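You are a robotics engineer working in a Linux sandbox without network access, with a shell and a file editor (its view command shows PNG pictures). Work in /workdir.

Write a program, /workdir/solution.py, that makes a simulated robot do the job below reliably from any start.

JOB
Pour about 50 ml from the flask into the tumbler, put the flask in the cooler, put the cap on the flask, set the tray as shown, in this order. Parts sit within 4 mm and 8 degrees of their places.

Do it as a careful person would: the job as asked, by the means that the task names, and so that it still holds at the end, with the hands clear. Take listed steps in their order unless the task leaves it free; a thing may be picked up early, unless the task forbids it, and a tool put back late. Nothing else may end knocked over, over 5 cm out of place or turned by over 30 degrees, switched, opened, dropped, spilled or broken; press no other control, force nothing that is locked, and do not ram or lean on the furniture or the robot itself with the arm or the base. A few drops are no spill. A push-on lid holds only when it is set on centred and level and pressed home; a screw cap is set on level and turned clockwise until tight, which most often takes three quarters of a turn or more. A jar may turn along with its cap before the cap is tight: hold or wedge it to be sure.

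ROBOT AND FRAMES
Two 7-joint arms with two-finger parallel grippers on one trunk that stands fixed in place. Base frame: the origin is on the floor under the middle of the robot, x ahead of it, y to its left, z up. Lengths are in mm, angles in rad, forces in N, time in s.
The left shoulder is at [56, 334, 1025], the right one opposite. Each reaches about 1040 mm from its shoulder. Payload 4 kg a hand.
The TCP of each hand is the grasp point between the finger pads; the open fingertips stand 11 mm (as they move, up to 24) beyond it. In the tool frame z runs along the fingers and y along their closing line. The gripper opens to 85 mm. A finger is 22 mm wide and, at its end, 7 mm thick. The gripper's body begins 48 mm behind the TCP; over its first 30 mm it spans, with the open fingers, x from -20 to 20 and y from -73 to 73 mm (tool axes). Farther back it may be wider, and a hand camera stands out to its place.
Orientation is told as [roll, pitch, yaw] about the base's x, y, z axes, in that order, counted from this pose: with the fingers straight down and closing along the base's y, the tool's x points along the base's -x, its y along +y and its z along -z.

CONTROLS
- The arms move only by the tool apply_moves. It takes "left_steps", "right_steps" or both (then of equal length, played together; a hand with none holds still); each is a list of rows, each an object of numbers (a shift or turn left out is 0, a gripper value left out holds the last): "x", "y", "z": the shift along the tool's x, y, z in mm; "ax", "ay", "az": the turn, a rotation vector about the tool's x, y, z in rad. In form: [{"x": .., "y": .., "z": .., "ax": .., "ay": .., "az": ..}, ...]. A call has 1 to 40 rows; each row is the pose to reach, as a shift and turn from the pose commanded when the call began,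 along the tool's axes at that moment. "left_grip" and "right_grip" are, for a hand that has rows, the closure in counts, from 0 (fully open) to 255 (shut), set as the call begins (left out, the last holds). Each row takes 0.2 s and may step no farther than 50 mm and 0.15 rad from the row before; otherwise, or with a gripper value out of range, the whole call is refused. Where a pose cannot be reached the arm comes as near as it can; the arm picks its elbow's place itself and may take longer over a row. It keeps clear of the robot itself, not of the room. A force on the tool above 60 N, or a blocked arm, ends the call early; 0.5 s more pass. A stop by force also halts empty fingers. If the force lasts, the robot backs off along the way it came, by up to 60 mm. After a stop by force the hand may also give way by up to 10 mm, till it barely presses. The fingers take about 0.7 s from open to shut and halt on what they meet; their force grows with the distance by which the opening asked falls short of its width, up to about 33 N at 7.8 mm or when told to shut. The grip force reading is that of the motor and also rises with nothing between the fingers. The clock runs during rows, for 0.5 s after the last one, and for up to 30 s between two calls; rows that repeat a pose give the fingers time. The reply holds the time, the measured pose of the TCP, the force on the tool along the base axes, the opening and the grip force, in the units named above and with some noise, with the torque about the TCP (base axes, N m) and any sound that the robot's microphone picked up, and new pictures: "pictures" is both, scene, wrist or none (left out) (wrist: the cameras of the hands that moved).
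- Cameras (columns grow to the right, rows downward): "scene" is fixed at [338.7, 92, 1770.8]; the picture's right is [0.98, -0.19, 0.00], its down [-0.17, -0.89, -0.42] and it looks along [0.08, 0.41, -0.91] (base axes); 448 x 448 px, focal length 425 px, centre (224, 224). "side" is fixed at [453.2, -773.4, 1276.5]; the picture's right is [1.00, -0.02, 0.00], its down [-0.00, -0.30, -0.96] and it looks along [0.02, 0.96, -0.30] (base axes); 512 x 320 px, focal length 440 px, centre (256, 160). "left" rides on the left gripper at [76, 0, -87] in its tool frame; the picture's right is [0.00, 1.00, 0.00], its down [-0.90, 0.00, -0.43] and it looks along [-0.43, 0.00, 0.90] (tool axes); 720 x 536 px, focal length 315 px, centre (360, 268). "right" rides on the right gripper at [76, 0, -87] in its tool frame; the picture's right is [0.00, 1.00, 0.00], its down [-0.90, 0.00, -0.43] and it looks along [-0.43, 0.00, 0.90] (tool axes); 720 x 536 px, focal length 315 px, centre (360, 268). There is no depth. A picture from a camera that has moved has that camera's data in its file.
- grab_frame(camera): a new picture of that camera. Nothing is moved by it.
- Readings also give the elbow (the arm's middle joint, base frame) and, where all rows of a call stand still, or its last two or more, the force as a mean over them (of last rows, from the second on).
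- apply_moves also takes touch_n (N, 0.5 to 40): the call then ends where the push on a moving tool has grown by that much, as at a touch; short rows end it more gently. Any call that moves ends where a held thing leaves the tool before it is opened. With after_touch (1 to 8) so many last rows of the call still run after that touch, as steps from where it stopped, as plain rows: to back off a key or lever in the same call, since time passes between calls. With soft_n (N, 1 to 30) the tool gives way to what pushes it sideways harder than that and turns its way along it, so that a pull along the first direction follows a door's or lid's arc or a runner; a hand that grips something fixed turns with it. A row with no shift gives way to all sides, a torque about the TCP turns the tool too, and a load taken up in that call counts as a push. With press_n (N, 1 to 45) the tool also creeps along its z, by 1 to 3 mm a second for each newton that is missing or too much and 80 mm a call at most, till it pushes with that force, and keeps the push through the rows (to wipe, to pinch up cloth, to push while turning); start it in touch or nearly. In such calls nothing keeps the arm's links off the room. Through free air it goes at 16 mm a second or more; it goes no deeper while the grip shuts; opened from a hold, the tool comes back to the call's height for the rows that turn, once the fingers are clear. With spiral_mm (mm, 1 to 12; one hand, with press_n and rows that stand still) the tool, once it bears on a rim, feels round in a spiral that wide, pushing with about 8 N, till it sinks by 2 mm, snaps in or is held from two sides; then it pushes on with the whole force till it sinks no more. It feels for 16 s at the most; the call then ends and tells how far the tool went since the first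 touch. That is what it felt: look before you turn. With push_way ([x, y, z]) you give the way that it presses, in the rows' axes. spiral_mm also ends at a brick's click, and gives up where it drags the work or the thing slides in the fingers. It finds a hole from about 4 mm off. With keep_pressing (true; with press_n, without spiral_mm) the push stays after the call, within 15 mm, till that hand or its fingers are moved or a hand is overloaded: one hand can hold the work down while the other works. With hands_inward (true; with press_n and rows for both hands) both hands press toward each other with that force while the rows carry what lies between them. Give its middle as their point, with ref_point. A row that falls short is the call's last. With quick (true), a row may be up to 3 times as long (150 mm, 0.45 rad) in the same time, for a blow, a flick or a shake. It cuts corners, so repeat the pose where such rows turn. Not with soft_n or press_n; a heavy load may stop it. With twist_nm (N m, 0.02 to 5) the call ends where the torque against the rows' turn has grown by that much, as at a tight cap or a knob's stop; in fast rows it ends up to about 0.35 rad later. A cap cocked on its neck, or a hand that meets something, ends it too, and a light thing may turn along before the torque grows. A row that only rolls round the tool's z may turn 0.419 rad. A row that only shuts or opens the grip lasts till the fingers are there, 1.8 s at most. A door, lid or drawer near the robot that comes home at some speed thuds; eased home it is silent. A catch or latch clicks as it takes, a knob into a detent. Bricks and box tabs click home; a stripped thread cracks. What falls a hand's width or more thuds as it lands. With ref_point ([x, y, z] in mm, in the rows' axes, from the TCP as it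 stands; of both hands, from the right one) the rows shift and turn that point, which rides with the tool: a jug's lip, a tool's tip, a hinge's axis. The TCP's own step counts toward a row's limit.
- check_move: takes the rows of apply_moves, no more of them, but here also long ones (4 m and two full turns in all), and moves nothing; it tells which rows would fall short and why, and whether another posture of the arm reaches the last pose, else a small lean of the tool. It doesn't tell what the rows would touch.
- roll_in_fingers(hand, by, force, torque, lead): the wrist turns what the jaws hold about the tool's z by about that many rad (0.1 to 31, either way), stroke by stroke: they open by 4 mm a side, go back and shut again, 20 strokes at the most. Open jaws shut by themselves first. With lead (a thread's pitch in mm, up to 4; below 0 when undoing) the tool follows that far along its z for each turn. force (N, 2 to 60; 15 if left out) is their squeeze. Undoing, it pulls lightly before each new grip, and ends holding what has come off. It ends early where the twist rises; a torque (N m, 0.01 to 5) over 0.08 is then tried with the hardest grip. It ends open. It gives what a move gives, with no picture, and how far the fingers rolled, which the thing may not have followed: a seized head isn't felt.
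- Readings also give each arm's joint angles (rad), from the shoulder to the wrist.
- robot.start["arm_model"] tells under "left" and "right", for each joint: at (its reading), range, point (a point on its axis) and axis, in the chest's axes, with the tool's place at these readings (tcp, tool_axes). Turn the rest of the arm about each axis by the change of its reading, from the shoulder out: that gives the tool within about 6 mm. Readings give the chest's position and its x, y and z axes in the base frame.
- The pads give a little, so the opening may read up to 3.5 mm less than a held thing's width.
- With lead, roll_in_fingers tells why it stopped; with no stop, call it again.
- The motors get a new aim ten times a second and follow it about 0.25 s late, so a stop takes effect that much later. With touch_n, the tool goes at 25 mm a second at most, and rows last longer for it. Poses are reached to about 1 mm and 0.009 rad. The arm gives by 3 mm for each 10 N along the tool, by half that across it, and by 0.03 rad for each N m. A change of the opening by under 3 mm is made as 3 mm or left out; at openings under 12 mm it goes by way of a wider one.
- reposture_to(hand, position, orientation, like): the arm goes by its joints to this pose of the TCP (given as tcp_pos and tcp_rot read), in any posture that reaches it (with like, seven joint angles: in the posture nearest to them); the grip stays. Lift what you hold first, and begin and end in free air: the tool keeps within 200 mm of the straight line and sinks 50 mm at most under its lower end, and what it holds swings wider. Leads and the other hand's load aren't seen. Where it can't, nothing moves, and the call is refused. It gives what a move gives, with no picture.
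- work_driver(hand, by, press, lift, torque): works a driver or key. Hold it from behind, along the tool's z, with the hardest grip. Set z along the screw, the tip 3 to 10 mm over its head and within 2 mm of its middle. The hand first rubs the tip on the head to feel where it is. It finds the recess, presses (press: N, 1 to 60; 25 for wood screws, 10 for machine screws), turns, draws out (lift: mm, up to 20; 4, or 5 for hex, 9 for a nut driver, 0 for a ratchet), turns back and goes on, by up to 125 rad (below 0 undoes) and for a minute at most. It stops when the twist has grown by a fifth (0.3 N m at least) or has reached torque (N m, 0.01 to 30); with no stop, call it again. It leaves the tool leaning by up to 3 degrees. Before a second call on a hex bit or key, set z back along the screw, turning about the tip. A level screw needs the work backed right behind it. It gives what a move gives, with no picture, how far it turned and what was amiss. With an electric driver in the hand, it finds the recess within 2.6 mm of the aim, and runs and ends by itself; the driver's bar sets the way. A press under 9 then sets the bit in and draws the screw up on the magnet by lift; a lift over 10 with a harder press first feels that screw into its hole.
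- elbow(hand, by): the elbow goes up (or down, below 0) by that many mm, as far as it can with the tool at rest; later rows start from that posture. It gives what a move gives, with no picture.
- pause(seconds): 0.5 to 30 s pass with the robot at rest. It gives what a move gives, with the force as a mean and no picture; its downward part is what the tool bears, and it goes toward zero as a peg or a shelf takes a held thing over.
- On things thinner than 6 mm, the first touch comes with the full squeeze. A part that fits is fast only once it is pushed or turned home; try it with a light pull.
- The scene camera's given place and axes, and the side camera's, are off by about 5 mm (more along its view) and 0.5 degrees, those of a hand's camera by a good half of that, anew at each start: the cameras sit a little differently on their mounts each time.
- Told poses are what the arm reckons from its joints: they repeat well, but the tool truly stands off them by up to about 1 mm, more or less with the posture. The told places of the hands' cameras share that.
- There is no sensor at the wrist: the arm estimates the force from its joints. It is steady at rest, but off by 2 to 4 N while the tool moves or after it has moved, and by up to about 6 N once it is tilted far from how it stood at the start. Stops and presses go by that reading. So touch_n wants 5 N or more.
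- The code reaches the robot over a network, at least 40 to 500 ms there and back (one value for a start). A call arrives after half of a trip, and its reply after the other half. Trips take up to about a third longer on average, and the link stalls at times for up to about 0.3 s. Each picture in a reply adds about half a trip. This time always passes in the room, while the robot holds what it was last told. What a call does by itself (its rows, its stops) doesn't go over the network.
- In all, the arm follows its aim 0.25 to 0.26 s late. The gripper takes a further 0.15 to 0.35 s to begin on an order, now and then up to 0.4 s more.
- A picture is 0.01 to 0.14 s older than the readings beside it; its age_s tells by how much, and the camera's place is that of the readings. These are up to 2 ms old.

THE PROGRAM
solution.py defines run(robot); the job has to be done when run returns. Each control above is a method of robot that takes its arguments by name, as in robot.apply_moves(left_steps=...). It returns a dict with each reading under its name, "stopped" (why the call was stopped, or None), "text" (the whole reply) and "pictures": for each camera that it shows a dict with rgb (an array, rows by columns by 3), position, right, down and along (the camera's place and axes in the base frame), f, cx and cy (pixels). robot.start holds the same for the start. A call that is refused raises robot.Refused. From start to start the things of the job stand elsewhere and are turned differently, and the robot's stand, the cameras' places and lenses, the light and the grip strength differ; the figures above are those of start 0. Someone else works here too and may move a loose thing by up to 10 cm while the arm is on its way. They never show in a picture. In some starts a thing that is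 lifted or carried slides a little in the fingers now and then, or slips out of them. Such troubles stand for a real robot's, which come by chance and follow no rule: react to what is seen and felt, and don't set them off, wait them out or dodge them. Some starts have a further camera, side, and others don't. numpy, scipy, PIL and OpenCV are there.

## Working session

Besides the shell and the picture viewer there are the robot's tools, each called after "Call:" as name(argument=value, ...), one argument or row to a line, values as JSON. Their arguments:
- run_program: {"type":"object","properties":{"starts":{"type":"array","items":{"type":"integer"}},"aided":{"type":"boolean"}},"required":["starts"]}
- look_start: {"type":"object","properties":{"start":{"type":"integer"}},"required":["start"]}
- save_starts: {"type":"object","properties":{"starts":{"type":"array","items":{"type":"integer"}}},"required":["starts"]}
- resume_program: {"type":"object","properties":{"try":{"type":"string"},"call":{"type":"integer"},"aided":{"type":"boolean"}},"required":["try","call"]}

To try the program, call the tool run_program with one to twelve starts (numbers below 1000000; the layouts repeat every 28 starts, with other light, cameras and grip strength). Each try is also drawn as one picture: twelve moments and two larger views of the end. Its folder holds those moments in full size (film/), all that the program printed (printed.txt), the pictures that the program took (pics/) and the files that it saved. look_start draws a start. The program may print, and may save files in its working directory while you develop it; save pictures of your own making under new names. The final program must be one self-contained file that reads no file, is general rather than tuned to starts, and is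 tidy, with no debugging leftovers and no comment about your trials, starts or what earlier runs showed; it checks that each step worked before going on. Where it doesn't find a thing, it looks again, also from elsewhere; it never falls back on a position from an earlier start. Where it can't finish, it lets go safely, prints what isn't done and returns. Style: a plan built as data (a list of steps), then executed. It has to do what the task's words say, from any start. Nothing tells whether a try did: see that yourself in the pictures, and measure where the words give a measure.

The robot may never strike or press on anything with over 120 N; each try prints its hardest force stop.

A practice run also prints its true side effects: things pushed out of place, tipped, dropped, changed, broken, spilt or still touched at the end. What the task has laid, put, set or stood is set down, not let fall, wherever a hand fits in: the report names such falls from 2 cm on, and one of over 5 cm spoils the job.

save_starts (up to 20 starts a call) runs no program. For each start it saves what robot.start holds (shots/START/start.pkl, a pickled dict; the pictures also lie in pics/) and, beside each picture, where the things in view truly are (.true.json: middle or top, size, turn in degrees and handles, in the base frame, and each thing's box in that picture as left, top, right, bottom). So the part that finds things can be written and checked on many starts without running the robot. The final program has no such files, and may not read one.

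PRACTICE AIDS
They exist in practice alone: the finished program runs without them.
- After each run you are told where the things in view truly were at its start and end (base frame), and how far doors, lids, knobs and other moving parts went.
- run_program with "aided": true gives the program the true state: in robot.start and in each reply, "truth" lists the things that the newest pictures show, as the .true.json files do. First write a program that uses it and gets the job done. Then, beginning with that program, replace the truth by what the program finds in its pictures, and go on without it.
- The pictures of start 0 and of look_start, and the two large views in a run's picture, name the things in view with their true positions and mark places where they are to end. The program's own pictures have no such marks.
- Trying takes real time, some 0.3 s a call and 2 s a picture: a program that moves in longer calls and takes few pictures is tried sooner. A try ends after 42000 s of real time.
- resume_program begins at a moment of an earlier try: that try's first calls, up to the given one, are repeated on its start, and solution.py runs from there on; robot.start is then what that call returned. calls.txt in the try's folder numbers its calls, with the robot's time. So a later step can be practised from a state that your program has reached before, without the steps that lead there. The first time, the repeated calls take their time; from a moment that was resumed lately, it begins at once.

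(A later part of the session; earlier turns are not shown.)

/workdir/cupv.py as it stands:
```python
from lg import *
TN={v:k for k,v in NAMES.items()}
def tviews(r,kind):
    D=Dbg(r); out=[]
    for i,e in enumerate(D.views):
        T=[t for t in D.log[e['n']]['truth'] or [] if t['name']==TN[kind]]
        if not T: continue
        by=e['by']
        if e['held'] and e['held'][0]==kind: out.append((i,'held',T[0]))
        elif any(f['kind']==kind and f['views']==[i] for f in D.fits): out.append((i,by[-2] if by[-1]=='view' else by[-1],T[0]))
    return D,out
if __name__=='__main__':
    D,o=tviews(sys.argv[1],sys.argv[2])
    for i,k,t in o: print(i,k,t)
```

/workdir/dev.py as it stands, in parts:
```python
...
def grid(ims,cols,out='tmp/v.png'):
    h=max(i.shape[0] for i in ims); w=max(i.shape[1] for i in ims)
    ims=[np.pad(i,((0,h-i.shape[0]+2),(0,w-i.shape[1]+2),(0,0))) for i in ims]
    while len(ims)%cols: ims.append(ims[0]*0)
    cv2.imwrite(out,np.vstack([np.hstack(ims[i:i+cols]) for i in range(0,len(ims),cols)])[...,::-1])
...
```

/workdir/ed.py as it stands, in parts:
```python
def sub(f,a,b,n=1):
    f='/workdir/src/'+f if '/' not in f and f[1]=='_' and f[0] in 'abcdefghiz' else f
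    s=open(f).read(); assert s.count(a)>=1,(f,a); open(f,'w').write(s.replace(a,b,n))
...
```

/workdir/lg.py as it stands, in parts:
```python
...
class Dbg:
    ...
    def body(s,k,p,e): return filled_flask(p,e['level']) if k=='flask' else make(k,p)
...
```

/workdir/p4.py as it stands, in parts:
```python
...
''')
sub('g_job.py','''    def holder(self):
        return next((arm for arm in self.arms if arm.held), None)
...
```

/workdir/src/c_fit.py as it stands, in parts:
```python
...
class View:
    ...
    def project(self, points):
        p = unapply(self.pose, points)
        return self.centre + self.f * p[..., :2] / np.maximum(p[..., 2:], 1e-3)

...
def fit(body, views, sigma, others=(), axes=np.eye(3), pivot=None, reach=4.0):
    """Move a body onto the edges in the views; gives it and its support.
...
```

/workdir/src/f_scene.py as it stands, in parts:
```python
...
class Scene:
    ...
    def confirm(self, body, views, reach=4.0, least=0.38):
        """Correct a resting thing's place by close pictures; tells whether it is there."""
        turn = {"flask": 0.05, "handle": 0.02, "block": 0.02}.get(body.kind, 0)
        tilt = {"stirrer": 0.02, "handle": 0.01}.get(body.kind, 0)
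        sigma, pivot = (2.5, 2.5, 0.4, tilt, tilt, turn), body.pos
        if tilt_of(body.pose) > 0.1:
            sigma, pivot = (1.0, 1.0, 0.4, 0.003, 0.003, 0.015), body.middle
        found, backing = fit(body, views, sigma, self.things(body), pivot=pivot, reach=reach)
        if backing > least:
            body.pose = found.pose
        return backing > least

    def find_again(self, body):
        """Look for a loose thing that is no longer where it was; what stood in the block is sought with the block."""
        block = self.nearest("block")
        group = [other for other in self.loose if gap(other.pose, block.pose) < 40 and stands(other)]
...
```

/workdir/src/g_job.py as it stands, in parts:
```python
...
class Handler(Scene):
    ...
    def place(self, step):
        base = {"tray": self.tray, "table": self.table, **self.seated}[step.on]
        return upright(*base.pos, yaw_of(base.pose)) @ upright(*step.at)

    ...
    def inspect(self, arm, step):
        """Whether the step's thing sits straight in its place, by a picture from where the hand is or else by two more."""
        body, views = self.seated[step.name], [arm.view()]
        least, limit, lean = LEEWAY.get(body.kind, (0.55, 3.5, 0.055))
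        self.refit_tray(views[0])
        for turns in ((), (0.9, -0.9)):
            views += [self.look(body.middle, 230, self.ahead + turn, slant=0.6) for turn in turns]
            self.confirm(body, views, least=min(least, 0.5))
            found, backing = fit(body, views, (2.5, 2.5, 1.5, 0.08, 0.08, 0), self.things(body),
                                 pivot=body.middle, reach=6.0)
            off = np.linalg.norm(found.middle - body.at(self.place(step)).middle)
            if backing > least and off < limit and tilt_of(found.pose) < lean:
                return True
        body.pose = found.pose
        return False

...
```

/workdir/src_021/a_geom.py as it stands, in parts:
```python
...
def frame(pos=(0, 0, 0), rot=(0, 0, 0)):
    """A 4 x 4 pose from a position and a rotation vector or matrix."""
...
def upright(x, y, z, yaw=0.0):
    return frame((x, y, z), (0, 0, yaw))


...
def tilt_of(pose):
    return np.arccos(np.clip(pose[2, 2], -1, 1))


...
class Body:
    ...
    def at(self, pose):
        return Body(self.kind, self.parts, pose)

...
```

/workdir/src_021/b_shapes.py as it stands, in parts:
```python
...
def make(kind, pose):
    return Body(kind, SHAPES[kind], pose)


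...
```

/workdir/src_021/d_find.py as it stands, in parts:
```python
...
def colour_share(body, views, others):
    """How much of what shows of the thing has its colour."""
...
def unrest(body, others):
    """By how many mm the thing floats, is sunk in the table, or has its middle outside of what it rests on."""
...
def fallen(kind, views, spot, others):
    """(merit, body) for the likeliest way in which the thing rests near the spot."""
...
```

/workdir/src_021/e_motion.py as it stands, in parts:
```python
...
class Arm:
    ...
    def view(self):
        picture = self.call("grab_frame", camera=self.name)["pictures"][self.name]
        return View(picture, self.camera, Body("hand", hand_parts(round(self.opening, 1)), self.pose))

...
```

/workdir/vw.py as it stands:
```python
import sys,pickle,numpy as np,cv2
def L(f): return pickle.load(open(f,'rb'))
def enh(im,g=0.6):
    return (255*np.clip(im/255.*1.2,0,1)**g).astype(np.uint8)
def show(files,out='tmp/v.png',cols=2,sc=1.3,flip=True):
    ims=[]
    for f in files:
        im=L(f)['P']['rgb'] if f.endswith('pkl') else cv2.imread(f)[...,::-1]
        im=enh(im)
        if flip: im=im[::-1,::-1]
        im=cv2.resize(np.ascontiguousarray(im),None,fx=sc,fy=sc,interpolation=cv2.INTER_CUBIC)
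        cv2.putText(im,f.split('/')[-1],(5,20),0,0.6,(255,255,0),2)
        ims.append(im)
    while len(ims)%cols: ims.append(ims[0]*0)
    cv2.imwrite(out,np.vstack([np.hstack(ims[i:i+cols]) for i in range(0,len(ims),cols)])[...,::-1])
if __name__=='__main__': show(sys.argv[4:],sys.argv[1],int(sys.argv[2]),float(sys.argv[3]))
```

```bash
cd /workdir; cat lg.py br.py; python br.py 022_start10 95 260 cap | cut -c1-170 | head -150
```

```text
from dev import *
import sys
np.set_printoptions(precision=2)
class Dbg:
    def __init__(s,r):
        s.r=r; d=L(f'runs/{r}/dbg.pkl'); s.log,s.views,s.fits=d['log'],d['views'],d['fits']
    def view(s,i):
        e=s.views[i]; c=Camera(); c.mount=e['mount']; c.grey=e['grey']; T=e['told']
        v=View(dict(rgb=cv2.imdecode(e['png'],1),position=T[:3,3],right=T[:3,0],down=T[:3,1],along=T[:3,2],f=e['f'],cx=e['centre'][0]+.5,cy=e['centre'][1]+.5),c,Body('hand',hand_parts(round(e['open'],1)),e['hand']))
        v.things=[s.body(k,p,e) for k,p in e['things']]; v.held=e['held'] and s.body(e['held'][0],e['hand']@e['held'][1],e); return v
    def body(s,k,p,e): return filled_flask(p,e['level']) if k=='flask' else make(k,p)
    def show(s,a,b):
        for e in s.log[a:b]:
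            by=[x for x in e['by'] if x not in('play','follow','call','view','<module>')][-2:]
            o=f"{e['n']} {e['arm'][0]} {'/'.join(by)} "
            if e['control']=='grab_frame':
                i=[k for k,v in enumerate(s.views) if v['n']==e['n']]; o+=f'view{i}'
                for f in s.fits:
                    if f['views']==i: d=inverse(f['before'])@f['after']; o+=f" {f['kind']} {f['s']:.2f} {f['after'][:3,3]-f['before'][:3,3]} {np.degrees(np.linalg.norm(rotvec_of(d))):.1f}d"
            else: o+=f"{e['control'] if e['control']!='apply_moves' else ''} {e['opt'] or ''} {e['pose'][:3,3]} w{e['open']} F{e['force']} {e['extra'] or ''}"
            print(o)
    def pics(s,idx,cols=3,sc=.9,crop=None,over=True):
        ims=[]
        for i in idx:
            v=s.view(i); F=[f for f in s.fits if f['views']==[i]]
            B=[s.body(f['kind'],f['after'],s.views[i]) for f in F if f['kind']!='tray'][-1:] if over else []
            im=overlay(v,B,[t for t in v.things if not B or gap(t.pose,B[0].pose)>9],sc=sc,crop=crop,flip=True); cv2.putText(im,str(i),(5,20),0,.7,(255,255,0),2); ims.append(im)
        grid(ims,cols)
if __name__=='__main__':
    D=Dbg(sys.argv[1]); a=list(map(int,sys.argv[2:]))
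    for x,y in zip(a[::2],a[1::2]): D.show(x,y)
from lg import *
def brief(r,a,b,name):
    D=Dbg(r); last=None
    for e in D.log[a:b]:
        by='/'.join([x for x in e['by'] if x not in('play','follow','call','view','<module>','<listcomp>','<genexpr>')][-3:])
        T=[(t['centre'],t['tilt']) for t in e['truth'] or () if name in t['name']]
        if e['control']=='check_move':
            if 'short' in e['tail'][0]: print(e['n'],e['arm'][0],by,e['tail'][0][:230].replace('\n',' '))
            continue
        if e['control']=='grab_frame' : 
            if T!=last and T: print('    T',T); last=T
            continue
        print(e['n'],e['arm'][0],by,e['control'][:5],e['pose'][:3,3].round().astype(int).tolist(),'q',np.round(e['q'],1).tolist(),str(e['extra'].get('stopped',''))[:40])
if __name__=='__main__': brief(sys.argv[1],int(sys.argv[2]),int(sys.argv[3]),sys.argv[4])
95 r fetch/take/move apply [493, -452, 768] q [-0.3, 0.7, -0.0, 1.8, 0.0, 0.6, -0.3] 
    T [([493.0, -453.0, 748.0], 0)]
97 r take/close_on/grip apply [493, -452, 768] q [-0.3, 0.7, -0.0, 1.8, 0.0, 0.6, -0.3] 
98 r close_on/rise/move apply [493, -452, 785] q [-0.3, 0.7, -0.0, 1.8, 0.0, 0.6, -0.3] 
    T [([493.0, -453.0, 766.0], 0)]
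101 r seat/go/travel apply [659, -93, 934] q [0.3, 0.9, -0.2, 0.8, 0.2, 1.4, -0.2] 
    T [([659.0, -93.0, 915.0], 0)]
103 r put/seat/move apply [658, -93, 918] q [0.3, 0.9, -0.2, 0.8, 0.2, 1.4, -0.2] 
104 r put/seat/move apply [659, -93, 914] q [0.3, 0.9, -0.2, 0.8, 0.2, 1.4, -0.2] stopped in row 9 (right hand): the force
105 r put/release/grip apply [659, -93, 914] q [0.3, 0.9, -0.2, 0.8, 0.2, 1.4, -0.2] 
106 r put/release/move apply [658, -93, 941] q [0.3, 0.9, -0.2, 0.8, 0.1, 1.5, -0.2] 
107 r put/press/grip apply [658, -93, 940] q [0.3, 0.9, -0.2, 0.8, 0.1, 1.5, -0.2] 
109 r press/go/travel apply [657, -96, 928] q [0.3, 0.9, -0.2, 0.8, 0.1, 1.4, -0.2] 
110 r put/press/move apply [657, -96, 910] q [0.3, 0.9, -0.2, 0.8, 0.1, 1.4, -0.2] 
111 r press/rise/move apply [657, -96, 948] q [0.3, 0.9, -0.2, 0.8, 0.1, 1.5, -0.2] 
112 r put/press/grip apply [657, -96, 948] q [0.3, 0.9, -0.2, 0.8, 0.1, 1.5, -0.2] 
114 r look/go/travel apply [579, -84, 1036] q [0.2, 0.5, -0.4, 1.3, 0.1, 1.1, 0.3] 
    T [([692.0, -243.0, 748.0], 180)]
117 r look/go/travel apply [565, -38, 1036] q [0.6, 0.5, -0.1, 1.2, 0.2, 1.2, -0.8] 
119 r go/rest/go_home repos [579, -328, 1081] q [0.0, 0.4, -0.0, 1.2, 0.1, 1.4, -0.4] 
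120 r go/rest/go_home repos [456, -546, 1127] q [-0.5, 0.3, 0.0, 1.2, -0.0, 1.6, 0.0] 
122 l look/go/travel apply [586, -2, 1035] q [0.3, 0.6, -0.4, 1.1, 0.2, 1.2, 0.2] 
125 l look/go/travel apply [577, 259, 1002] q [-0.1, 0.6, -0.4, 1.3, 0.2, 1.3, 0.5] 
128 l look/go/travel apply [703, 239, 996] q [0.2, 0.7, 0.0, 1.0, 0.2, 1.2, -0.8] 
130 l go/rest/go_home repos [456, 546, 1127] q [-0.5, 0.3, 0.0, 1.2, -0.0, 1.6, 0.0] 
132 r look/go/travel apply [579, -347, 1003] q [-0.2, 0.6, -0.2, 1.3, 0.1, 1.3, 0.5] 
135 r look/go/travel apply [705, -322, 996] q [0.1, 0.7, 0.1, 1.0, 0.1, 1.2, -0.7] 
138 r look/go/travel apply [606, -116, 1027] q [0.2, 0.5, -0.2, 1.3, 0.1, 1.1, -0.1] 
141 r look/go/travel apply [563, -234, 971] q [-0.9, 0.7, -1.1, 1.9, -0.0, 0.5, 1.0] 
143 r go/travel/lift_elbow elbow [563, -233, 971] q [-0.4, 0.4, -0.3, 1.9, -0.9, 0.7, 1.8] 
145 r look/go/travel apply [540, -268, 923] q [-0.9, 0.7, -0.7, 2.1, -1.2, 0.6, 2.5] 
148 r look/go/travel apply [494, -58, 970] q [0.3, 0.6, -1.0, 1.9, -1.7, -1.3, 1.0] 
150 r go/rest/go_home repos [626, -310, 1009] q [-0.1, 0.4, -0.5, 2.0, -1.7, -0.6, 1.0] 
151 r go/rest/go_home repos [570, -608, 1128] q [-0.5, 0.1, -0.0, 2.0, -1.7, -0.0, 0.9] 
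152 r go/rest/go_home repos [570, -607, 1129] q [-0.5, 0.1, 0.0, 2.0, -1.3, 0.0, 1.3] 
153 r go/rest/go_home repos [543, -592, 1091] q [-0.5, 0.2, 0.0, 1.6, -0.0, 0.8, 0.0] 
154 r go/rest/go_home repos [457, -546, 1126] q [-0.5, 0.3, 0.1, 1.2, -0.0, 1.6, 0.0] 
156 r look/go/travel apply [677, -242, 915] q [0.1, 0.9, -0.2, 0.9, 0.1, 1.3, -0.1] 
159 r look/go/travel apply [629, -348, 861] q [-0.9, 1.0, -1.0, 1.6, 0.1, 0.6, 1.3] 
161 r go/travel/lift_elbow elbow [629, -348, 861] q [-0.6, 0.8, -0.3, 1.6, -0.8, 0.8, 2.0] 
163 r look/go/travel apply [581, -294, 862] q [-0.3, 0.6, -0.2, 2.2, -2.3, 0.4, 2.9] 
166 r look/go/travel apply [582, -187, 862] q [1.2, 0.8, 0.9, 2.0, -3.1, -0.2, 2.0] 
168 r rest/travel/lift_elbow elbow [582, -187, 862] q [0.8, 0.6, 0.2, 2.0, -1.8, -0.5, 0.9] 
170 r go/rest/travel apply [552, -187, 950] q [0.7, 0.4, 0.1, 2.0, -2.0, -0.7, 1.2] 
171 r go/rest/go_home repos [615, -386, 1016] q [0.1, 0.3, 0.0, 2.0, -2.0, -0.4, 1.1] 
172 r go/rest/go_home repos [570, -608, 1128] q [-0.5, 0.1, 0.0, 2.0, -2.0, 0.0, 1.1] 
173 r go/rest/go_home repos [570, -607, 1129] q [-0.5, 0.1, 0.0, 2.0, -1.7, 0.0, 1.3] 
174 r go/rest/go_home repos [570, -608, 1129] q [-0.5, 0.1, -0.0, 2.0, -1.5, -0.0, 1.5] 
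175 r go/rest/go_home repos [542, -592, 1091] q [-0.5, 0.2, 0.0, 1.6, -0.0, 0.8, 0.0] 
176 r go/rest/go_home repos [456, -545, 1127] q [-0.5, 0.3, 0.0, 1.2, -0.0, 1.6, 0.0] 
178 r take/go/travel apply [693, -242, 795] q [0.0, 0.9, -0.2, 1.3, 0.2, 0.7, 0.0] 
180 r fetch/take/move apply [692, -244, 796] q [0.0, 0.9, -0.2, 1.3, 0.2, 0.7, 0.0] 
181 r fetch/take/move apply [692, -242, 770] q [0.0, 0.9, -0.2, 1.3, 0.2, 0.7, 0.0] 
183 r take/close_on/grip apply [692, -243, 770] q [0.0, 0.9, -0.2, 1.3, 0.2, 0.7, 0.0] 
184 r close_on/rise/move apply [693, -243, 788] q [0.0, 0.9, -0.2, 1.3, 0.2, 0.7, 0.0] 
    T [([693.0, -243.0, 767.0], 180)]
187 r seat/go/travel apply [656, -96, 937] q [0.3, 0.7, -0.2, 1.2, 0.2, 1.1, -0.2] 
    T [([656.0, -97.0, 915.0], 180)]
189 r seat/seat/move apply [656, -96, 937] q [0.3, 0.7, -0.2, 1.2, 0.2, 1.1, -0.2] 
190 r seat/seat/move apply [656, -96, 919] q [0.3, 0.8, -0.2, 1.2, 0.2, 1.0, -0.2] 
    T [([656.0, -96.0, 898.0], 180)]
192 r seat/seat/move apply [656, -96, 920] q [0.3, 0.8, -0.2, 1.2, 0.2, 1.0, -0.2] 
193 r seat/seat/move apply [657, -95, 916] q [0.3, 0.8, -0.2, 1.2, 0.2, 1.0, -0.2] stopped in row 7 (right hand): the force
    T [([657.0, -96.0, 895.0], 180)]
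195 r seat/rise/move apply [657, -96, 934] q [0.3, 0.7, -0.2, 1.2, 0.2, 1.1, -0.2] 
    T [([657.0, -96.0, 912.0], 180)]
197 r seat/seat/move apply [656, -97, 933] q [0.3, 0.7, -0.2, 1.2, 0.2, 1.1, -0.2] 
198 r seat/seat/move apply [656, -96, 916] q [0.3, 0.8, -0.2, 1.2, 0.2, 1.0, -0.2] stopped in row 17 (right hand): the forc
    T [([656.0, -96.0, 895.0], 180)]
200 r seat/rise/move apply [656, -96, 934] q [0.3, 0.7, -0.2, 1.2, 0.2, 1.1, -0.2] 
    T [([656.0, -96.0, 912.0], 180)]
202 r seat/seat/move apply [657, -96, 933] q [0.3, 0.7, -0.2, 1.2, 0.2, 1.1, -0.2] 
203 r seat/seat/move apply [657, -95, 916] q [0.3, 0.8, -0.2, 1.2, 0.2, 1.0, -0.2] stopped in row 17 (right hand): the forc
    T [([657.0, -96.0, 895.0], 180)]
205 r seat/rise/move apply [657, -95, 933] q [0.3, 0.7, -0.2, 1.2, 0.2, 1.1, -0.2] 
    T [([657.0, -96.0, 911.0], 180)]
207 r seat/seat/move apply [656, -97, 933] q [0.3, 0.7, -0.2, 1.2, 0.2, 1.1, -0.2] 
208 r seat/seat/move apply [656, -96, 916] q [0.3, 0.8, -0.2, 1.2, 0.2, 1.0, -0.2] stopped in row 15 (right hand): the forc
    T [([656.0, -96.0, 895.0], 180)]
210 r seat/rise/move apply [656, -96, 933] q [0.3, 0.7, -0.2, 1.2, 0.2, 1.1, -0.2] 
    T [([656.0, -96.0, 911.0], 180)]
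212 r seat/seat/move apply [656, -95, 933] q [0.3, 0.7, -0.2, 1.2, 0.2, 1.0, -0.2] 
213 r seat/seat/move apply [657, -94, 916] q [0.3, 0.8, -0.2, 1.2, 0.2, 1.0, -0.2] stopped in row 17 (right hand): the forc
    T [([657.0, -94.0, 895.0], 180)]
215 r seat/rise/move apply [657, -95, 933] q [0.3, 0.7, -0.2, 1.2, 0.2, 1.0, -0.2] 
    T [([657.0, -95.0, 911.0], 180)]
217 r seat/seat/move apply [656, -97, 933] q [0.3, 0.7, -0.2, 1.2, 0.2, 1.1, -0.2] 
218 r seat/seat/move apply [656, -97, 916] q [0.3, 0.8, -0.2, 1.2, 0.2, 1.0, -0.2] stopped in row 16 (right hand): the forc
    T [([656.0, -97.0, 895.0], 180)]
220 r seat/rise/move apply [656, -97, 933] q [0.3, 0.7, -0.2, 1.2, 0.2, 1.1, -0.2] 
    T [([656.0, -97.0, 911.0], 180)]
222 r seat/seat/move apply [656, -96, 933] q [0.3, 0.7, -0.2, 1.2, 0.2, 1.1, -0.2] 
223 r seat/seat/move apply [655, -96, 916] q [0.3, 0.8, -0.2, 1.2, 0.2, 1.0, -0.2] stopped in row 15 (right hand): the forc
    T [([655.0, -96.0, 895.0], 180)]
225 r seat/rise/move apply [655, -96, 933] q [0.3, 0.7, -0.2, 1.2, 0.2, 1.1, -0.2] 
    T [([655.0, -96.0, 912.0], 180)]
227 r seat/seat/move apply [657, -96, 933] q [0.3, 0.7, -0.2, 1.2, 0.2, 1.1, -0.2] 
228 r seat/seat/move apply [657, -96, 916] q [0.3, 0.8, -0.2, 1.2, 0.2, 1.0, -0.2] stopped in row 16 (right hand): the forc
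    T [([658.0, -96.0, 895.0], 180)]
230 r seat/rise/move apply [657, -96, 933] q [0.3, 0.7, -0.2, 1.2, 0.2, 1.0, -0.2] 
    T [([657.0, -96.0, 912.0], 180)]
232 r seat/seat/move apply [656, -96, 933] q [0.3, 0.7, -0.2, 1.2, 0.2, 1.1, -0.2] 
233 r seat/seat/move apply [656, -96, 916] q [0.3, 0.8, -0.2, 1.2, 0.2, 1.0, -0.2] stopped in row 16 (right hand): the forc
    T [([656.0, -96.0, 895.0], 180)]
235 r seat/rise/move apply [656, -96, 933] q [0.3, 0.7, -0.2, 1.2, 0.2, 1.1, -0.2] 
    T [([656.0, -96.0, 911.0], 180)]
237 r seat/seat/move apply [656, -96, 933] q [0.3, 0.7, -0.2, 1.2, 0.2, 1.1, -0.2] 
238 r seat/seat/move apply [657, -95, 916] q [0.3, 0.8, -0.2, 1.2, 0.2, 1.0, -0.2] stopped in row 16 (right hand): the forc
    T [([657.0, -96.0, 895.0], 180)]
240 r seat/rise/move apply [657, -96, 933] q [0.3, 0.7, -0.2, 1.2, 0.2, 1.0, -0.2] 
    T [([657.0, -96.0, 912.0], 180)]
242 r seat/seat/move apply [658, -96, 933] q [0.3, 0.7, -0.2, 1.2, 0.2, 1.1, -0.2] 
243 r seat/seat/move apply [657, -96, 916] q [0.3, 0.8, -0.2, 1.2, 0.2, 1.0, -0.2] stopped in row 16 (right hand): the forc
    T [([657.0, -96.0, 895.0], 179)]
245 r seat/rise/move apply [657, -96, 934] q [0.3, 0.7, -0.2, 1.2, 0.2, 1.1, -0.2] 
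    T [([657.0, -96.0, 912.0], 179)]
247 r seat/seat/move apply [655, -96, 933] q [0.3, 0.7, -0.2, 1.2, 0.2, 1.0, -0.2] 
248 r seat/seat/move apply [655, -96, 916] q [0.3, 0.8, -0.2, 1.2, 0.2, 1.0, -0.2] stopped in row 16 (right hand): the forc
    T [([655.0, -96.0, 895.0], 180)]
250 r seat/rise/move apply [655, -96, 933] q [0.3, 0.7, -0.2, 1.2, 0.2, 1.0, -0.2] 
    T [([655.0, -97.0, 911.0], 180)]
252 r seat/seat/move apply [657, -94, 933] q [0.3, 0.7, -0.2, 1.1, 0.2, 1.1, -0.2] 
253 r seat/seat/move apply [657, -95, 916] q [0.3, 0.8, -0.2, 1.2, 0.2, 1.0, -0.2] stopped in row 17 (right hand): the forc
    T [([657.0, -95.0, 895.0], 180)]
255 r seat/rise/move apply [657, -95, 934] q [0.3, 0.7, -0.2, 1.1, 0.2, 1.1, -0.2] 
    T [([657.0, -95.0, 912.0], 180)]
257 r seat/seat/move apply [655, -97, 934] q [0.3, 0.7, -0.2, 1.2, 0.2, 1.1, -0.2] 
258 r seat/seat/move apply [656, -97, 916] q [0.3, 0.8, -0.2, 1.2, 0.2, 1.0, -0.2] stopped in row 17 (right hand): the forc
    T [([656.0, -97.0, 895.0], 180)]
```

View /workdir/runs/022_start10/film.png

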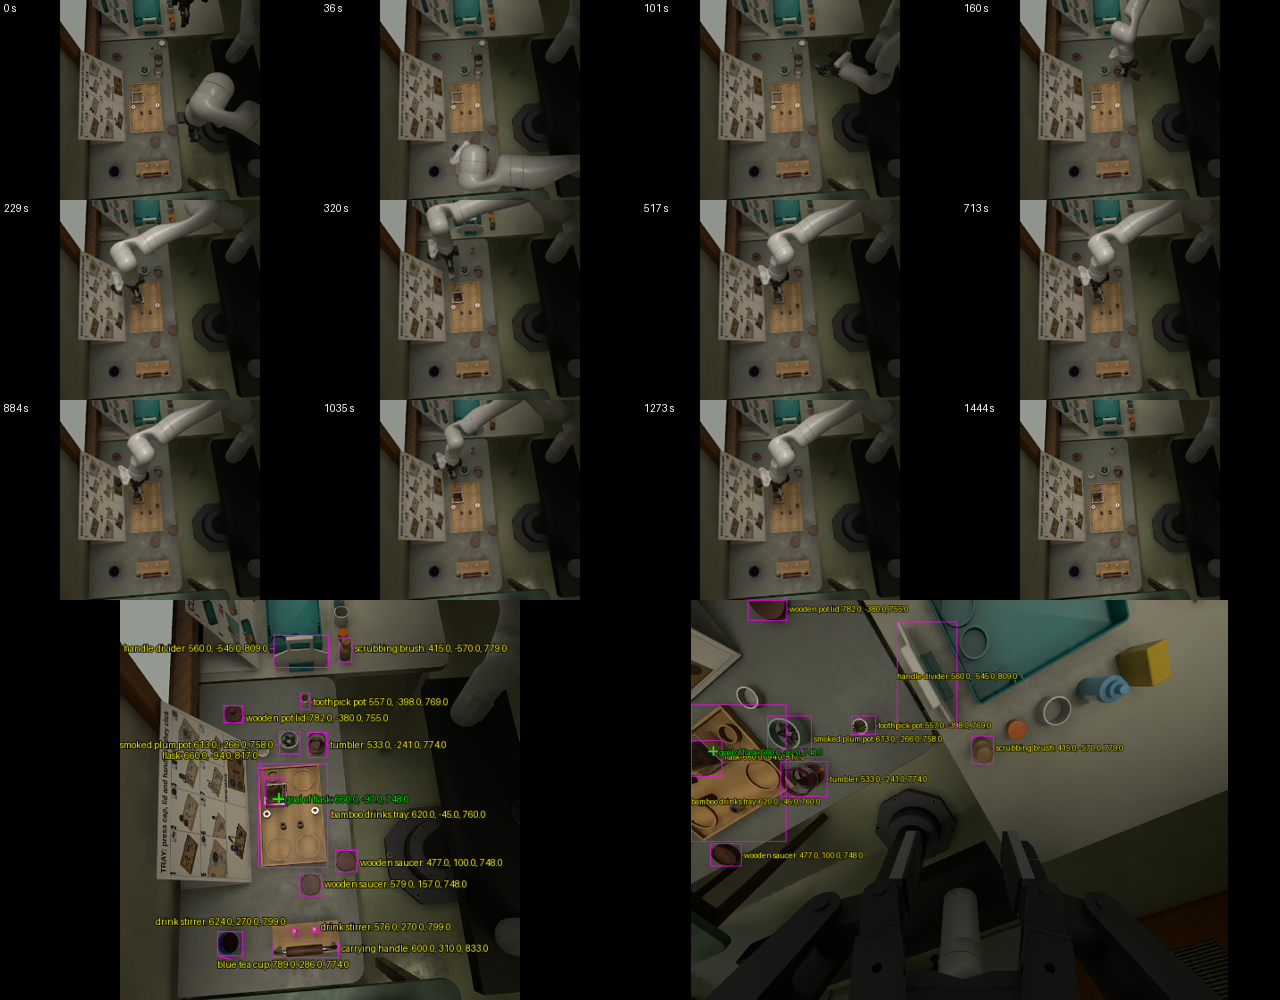

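```bash
cd /workdir; python - <<'E'
from ed import *
sub('g_job.py','''            off = np.linalg.norm(found.middle - body.at(self.place(step)).middle)
            if backing > least and off < limit and tilt_of(found.pose) < lean:
                return True
        body.pose = found.pose
''','''            if backing > least:
                break
        off = np.linalg.norm(found.middle - body.at(self.place(step)).middle)
        if backing > least and off < limit and tilt_of(found.pose) < lean:
            return True
        body.pose = found.pose
''')
E
awk 'length>120{print FILENAME":"FNR": "$0}' src/*.py
```

```text
src/b_shapes.py:48:                 Prism(0, 240, half=(208, 32), at=(0, 160), edges=""), Prism(0, 120, half=(208, 32), at=(0, 96), edges="")],
src/b_shapes.py:55:     "tumbler": [Prism(0, 57, 22.6, 26.2, edges="", clear=True), Prism(57.3, 65.6, 26.5, wall=0.3, edges="tb", clear=True),
src/b_shapes.py:94:                   rod((0, side * (y + 24), tip - 44), (0, side * (54 + y * 0.27), -70 - y * 0.45), half=(14, 7), edges=""),
src/d_find.py:44:     "picks": [("white", 1.4, 38, patch(11.5, 13)), ("white", -0.7, 39, patch(17, 21)), ("white", -0.7, 50, patch(0, 6))],
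src/d_find.py:233:         return sorted(poses, key=lambda pose: -support([Trace(view, make(kind, pose), others, 3) for view in views]))[:8]
src/d_find.py:236:              for _, body in search(kind, views, upright(*spot[:2], TABLE + height), SPACE[:2] / 2, covers=others[1:], count=2)]
src/d_find.py:247:         return backing + 0.4 * colour_share(body, views, others) - 0.02 * min(unrest(body, others), 10) - 0.5 * tilt, body
src/e_motion.py:10: SLANTS = [UP] + [np.array([np.cos(a) * run, np.sin(a) * run, 1]) for run in (0.2, 0.6) for a in np.arange(8) * np.pi / 4]
src/e_motion.py:128:         for point, axis, change in reversed(list(zip(self.model["point"], self.model["axis"], joints - self.model["at"]))):
src/e_motion.py:182:             chain = [pose] + [self.within_reach(way) for way in paced([pose, bend, raised(bend, rise - min(rise, 80))], 12, 1)]
src/e_motion.py:195:         need = (20 if self.held else 12) if stride(start, goal, 10, 0.1) > 1 else clearance([start, goal], points, bodies) - 1
src/e_motion.py:198:                 up, down = (self.shaft(pose, max(TABLE + level, goal[2, 3]), points, bodies, berth) for pose in (start, goal))
src/e_motion.py:207:                     yield [leg[1:] for leg in (up, across, down[::-1]) if stride(leg[0], leg[len(leg) // 2], 1, 0.01) > 0.5]
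src/f_scene.py:88:         """A picture of the spot from about that far, from another place than where the hand is; only with empty hands."""
src/f_scene.py:115:         """The tray, roughly: in the scene camera's pictures from before and after the arms go home, else from the hands."""
src/g_job.py:6:     """A thing goes to `at` on the tray, on an earlier step's thing or on the table, past a rim that high, with that much play.
src/g_job.py:42:          "picks": Grip(27.0, 20.0, ((30, 27.0),)), "stirrer": Grip(12.2, 87.0, ((97, 12.2), (72, 6.5), (55, 6.5)), hover=65.0),
src/g_job.py:88:         hand = turned(hand, axis * roll, hand[:3, 3]) @ frame((np.sign(lean) * (11 - inset), 0, inset - fingertip(width)))
src/g_job.py:119:         """Yield the options, each a list of poses, as (cost, poses): those with least strain, crowding and hiding first."""
src/g_job.py:129:                 cost = effort + crowding(poses + shaft, points, obstacles) if clearance(poses, points, ()) > 0.5 else np.inf
src/g_job.py:139:         return self.cheapest(arm, [[raised(pose, step.rim + 5), pose, raised(pose, step.approach + 14)] for pose in poses],
src/g_job.py:144:         """The arm, the width, the grasp and the pose above it that suit both the taking and what follows best, if any."""
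src/g_job.py:148:                 taking, poses = self.cheapest(arm, [[pose, raised(pose, rise), raised(pose, rise / 2)] for pose in poses],
src/g_job.py:149:                                               arm.bulk(width + 12), self.obstacles(body), apply(body.pose, body.skin(20.0)))
src/g_job.py:203:         if body.kind != "flask" and not (self.confirm(body, [arm.view()], least=least) and gap(expected, body.pose) < 3):
src/g_job.py:271:         return self.holder() or self.take(step.kind, lambda body, arm, held: self.plan_seating(arm, held, step, body)[0])
src/g_job.py:286:         """Whether the step's thing sits straight in its place, by a picture from where the hand is or else by two more."""
src/g_job.py:356:         """Stand a held thing where it stood or on a free spot, or else lay it back; find one that has left the fingers."""
src/h_pour.py:71:         return self.cheapest(arm, options, arm.bulk(50, held), self.obstacles(self.nearest("tumbler"), *without) + [tumbler],
src/h_pour.py:99:             juice, backing = max((fit(make("juice", raised(flask.pose, self.level + more)), views, (5, 5, 8, 0, 0, 0.08),
src/h_pour.py:109:         """Bring the flask to where the tumbler is seen; gives the hand's pose for each tilt, and the ml in the tumbler."""
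```

```bash
cd /workdir; cat > capv.py <<'E'
from cupv import *
D=Dbg('022_start10')
I=[i for i,e in enumerate(D.views) if 136<e['n']<186]
print(I,[D.views[i]['n'] for i in I])
ims=[]
for i in I[4:]:
    v=D.view(i); p=v.project(np.array([692.5,-243,748.]) if not v.held else v.held.middle); x,y=p.astype(int)
    im=np.pad(v.rgb,((90,90),(90,90),(0,0)))[y:y+180,x:x+180]
    ims.append(cv2.resize(np.clip(im*1.5,0,255).astype(np.uint8),None,fx=1.7,fy=1.7,interpolation=cv2.INTER_CUBIC))
grid(ims,4)
E
python capv.py
```

```text
[31, 32, 33, 34, 35, 36, 37, 38, 39, 40, 41] [139, 142, 146, 149, 157, 160, 164, 167, 179, 182, 185]
```

View /workdir/tmp/v.png

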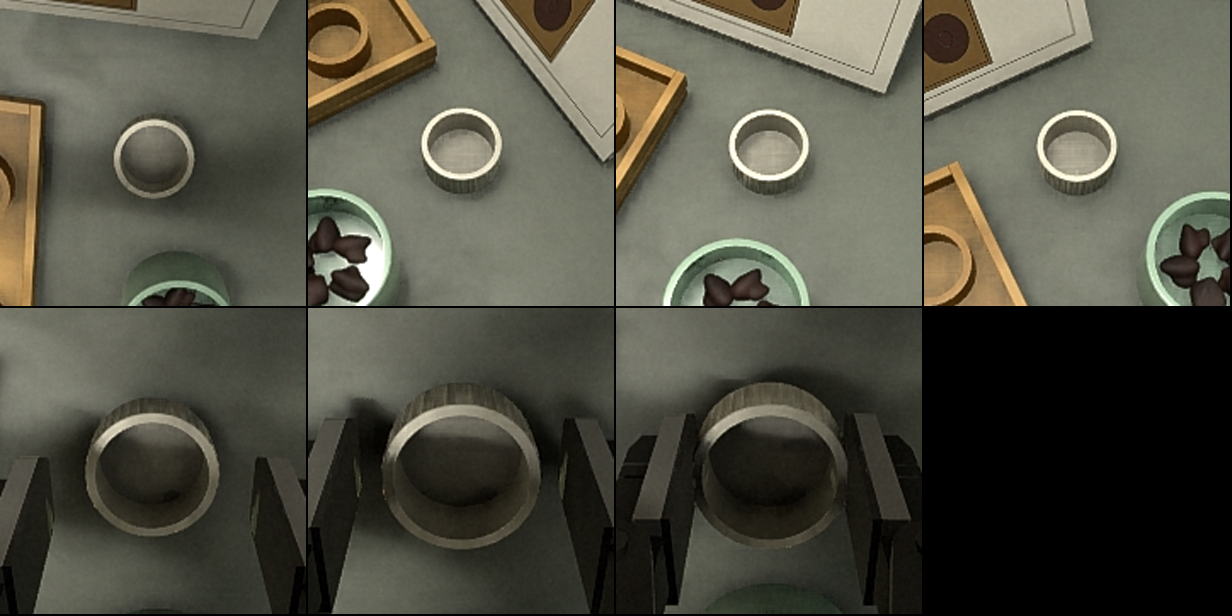

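```bash
cd /workdir; cat dev.py | head -40; cat > capv2.py <<'E'
from cupv import *
D=Dbg('022_start10')
for I in ([31,32,33,34],[31,33,35,36,37,38]):
    V=[D.view(i) for i in I]; others=[t for t in V[0].things if t.kind!='cap']
    for nm,p in (('up',upright(692.5,-243,740)),('inv',upright(692.5,-243,740)@frame((0,0,16.5),(np.pi,0,0)))):
        b=make('cap',p)
        for reach in (7.,3.): b,s=fit(b,V,(4,4,4,.1,.1,.1),others,pivot=b.middle,reach=reach)
        print(nm,round(s,2),b.middle,round(tilt_of(b.pose),2),round(colour_share(b,V,others),2),round(unrest(b,others),2))
    m,b=fallen('cap',V,np.array([692,-243,748.]),others); print('fallen',round(m,2),b.middle,tilt_of(b.pose))
E
python capv2.py
```

```text
import glob,pickle,os
exec(''.join(open(f).read() for f in sorted(glob.glob('/workdir/src/*.py'))),globals())
from vw import L,enh
def loadview(f,mounts):
    d=L(f); st=d['st']; P=d['P']
    h=min(('left','right'),key=lambda h:np.linalg.norm(np.array(st[h+'_tcp_pos'])-P['position']))
    v=View(P,mounts[h],Body('hand',hand_parts(st[h+'_grip_width']),tool_pose(st,h))); v.name=f; v.side=h; v.truth=d.get('truth')
    return v
def overlay(v,bodies,others=(),sc=2,crop=None,match=None,flip=False):
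    im=cv2.resize(enh(v.rgb),None,fx=sc,fy=sc,interpolation=cv2.INTER_CUBIC); allp=[]
    for b in bodies:
        if b.kind=='hand': px=v.project(b.lines(v.eye)[:,:3]); w=np.ones(len(px))
        else:
            t=Trace(v,b,[o for o in others if o is not b],3); px=t.pixels
            if not len(t): continue
            o,w=t.match(1.5); w=w*(np.abs(o)<1)
        allp.append(px)
        for p,k in zip(px,w):
            if np.abs(p).max()<5000: cv2.circle(im,tuple(np.round(((p+.5)*sc-.5)*16).astype(int).tolist()),14,(0,255,0) if k>.5 else (255,0,255),-1,cv2.LINE_AA,4)
    if crop:
        p=np.vstack(allp or [np.array([[360,280.]])]); c=((p.min(0)+p.max(0))/2*sc).astype(int); im=cv2.getRectSubPix(im,(crop,crop) if np.isscalar(crop) else crop,tuple(map(float,c)))
    return im[::-1,::-1].copy() if flip else im
def grid(ims,cols,out='tmp/v.png'):
    h=max(i.shape[0] for i in ims); w=max(i.shape[1] for i in ims)
    ims=[np.pad(i,((0,h-i.shape[0]+2),(0,w-i.shape[1]+2),(0,0))) for i in ims]
    while len(ims)%cols: ims.append(ims[0]*0)
    cv2.imwrite(out,np.vstack([np.hstack(ims[i:i+cols]) for i in range(0,len(ims),cols)])[...,::-1])
np.set_printoptions(precision=2,suppress=True,linewidth=160)
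import copy
class Sub(Body):
    def __init__(s,body,i,code):
        p=copy.copy(body.parts[i]); p.edges=code; s.kind=body.kind; s.parts=[p]; s.pose=body.pose; s.full=body
    def hides(s,p,e,m): return s.full.hides(p,e,m)
def dimcols(t,sub):
    """columns: dx,dy,dr(bottom),dz,dr(top) in the part's frame"""
    part=sub.parts[0]; T=sub.pose@part.pose; p=unapply(T,t.points); push=t.push@T[:3,:3]
    q=np.maximum(np.abs(p[:,:2])-part.half+.0,0)*np.sign(p[:,:2])
    if part.r==0 or (part.wall and part.wall>part.r and part.edges in 'iIfF'):
        a=np.abs(p[:,:2])-part.half; q=(a>=a.max(1,keepdims=True))*np.sign(p[:,:2])
    n=unit(q); u=(p[:,2]-part.z0)/(part.z1-part.z0); r=(push[:,:2]*n).sum(1)
up 0.92 [ 691.97 -241.73  749.83] 0.02 0.44 0.0
inv 0.93 [ 691.87 -241.71  749.92] 3.13 0.32 0.03
fallen 1.08 [ 691.84 -241.71  749.93] 0.0
up 0.87 [ 692.3  -242.15  749.64] 0.01 0.39 0.0
inv 0.9 [ 692.3  -242.13  749.66] 3.14 0.31 0.0
fallen 1.03 [ 692.26 -242.14  749.64] 0.0
```

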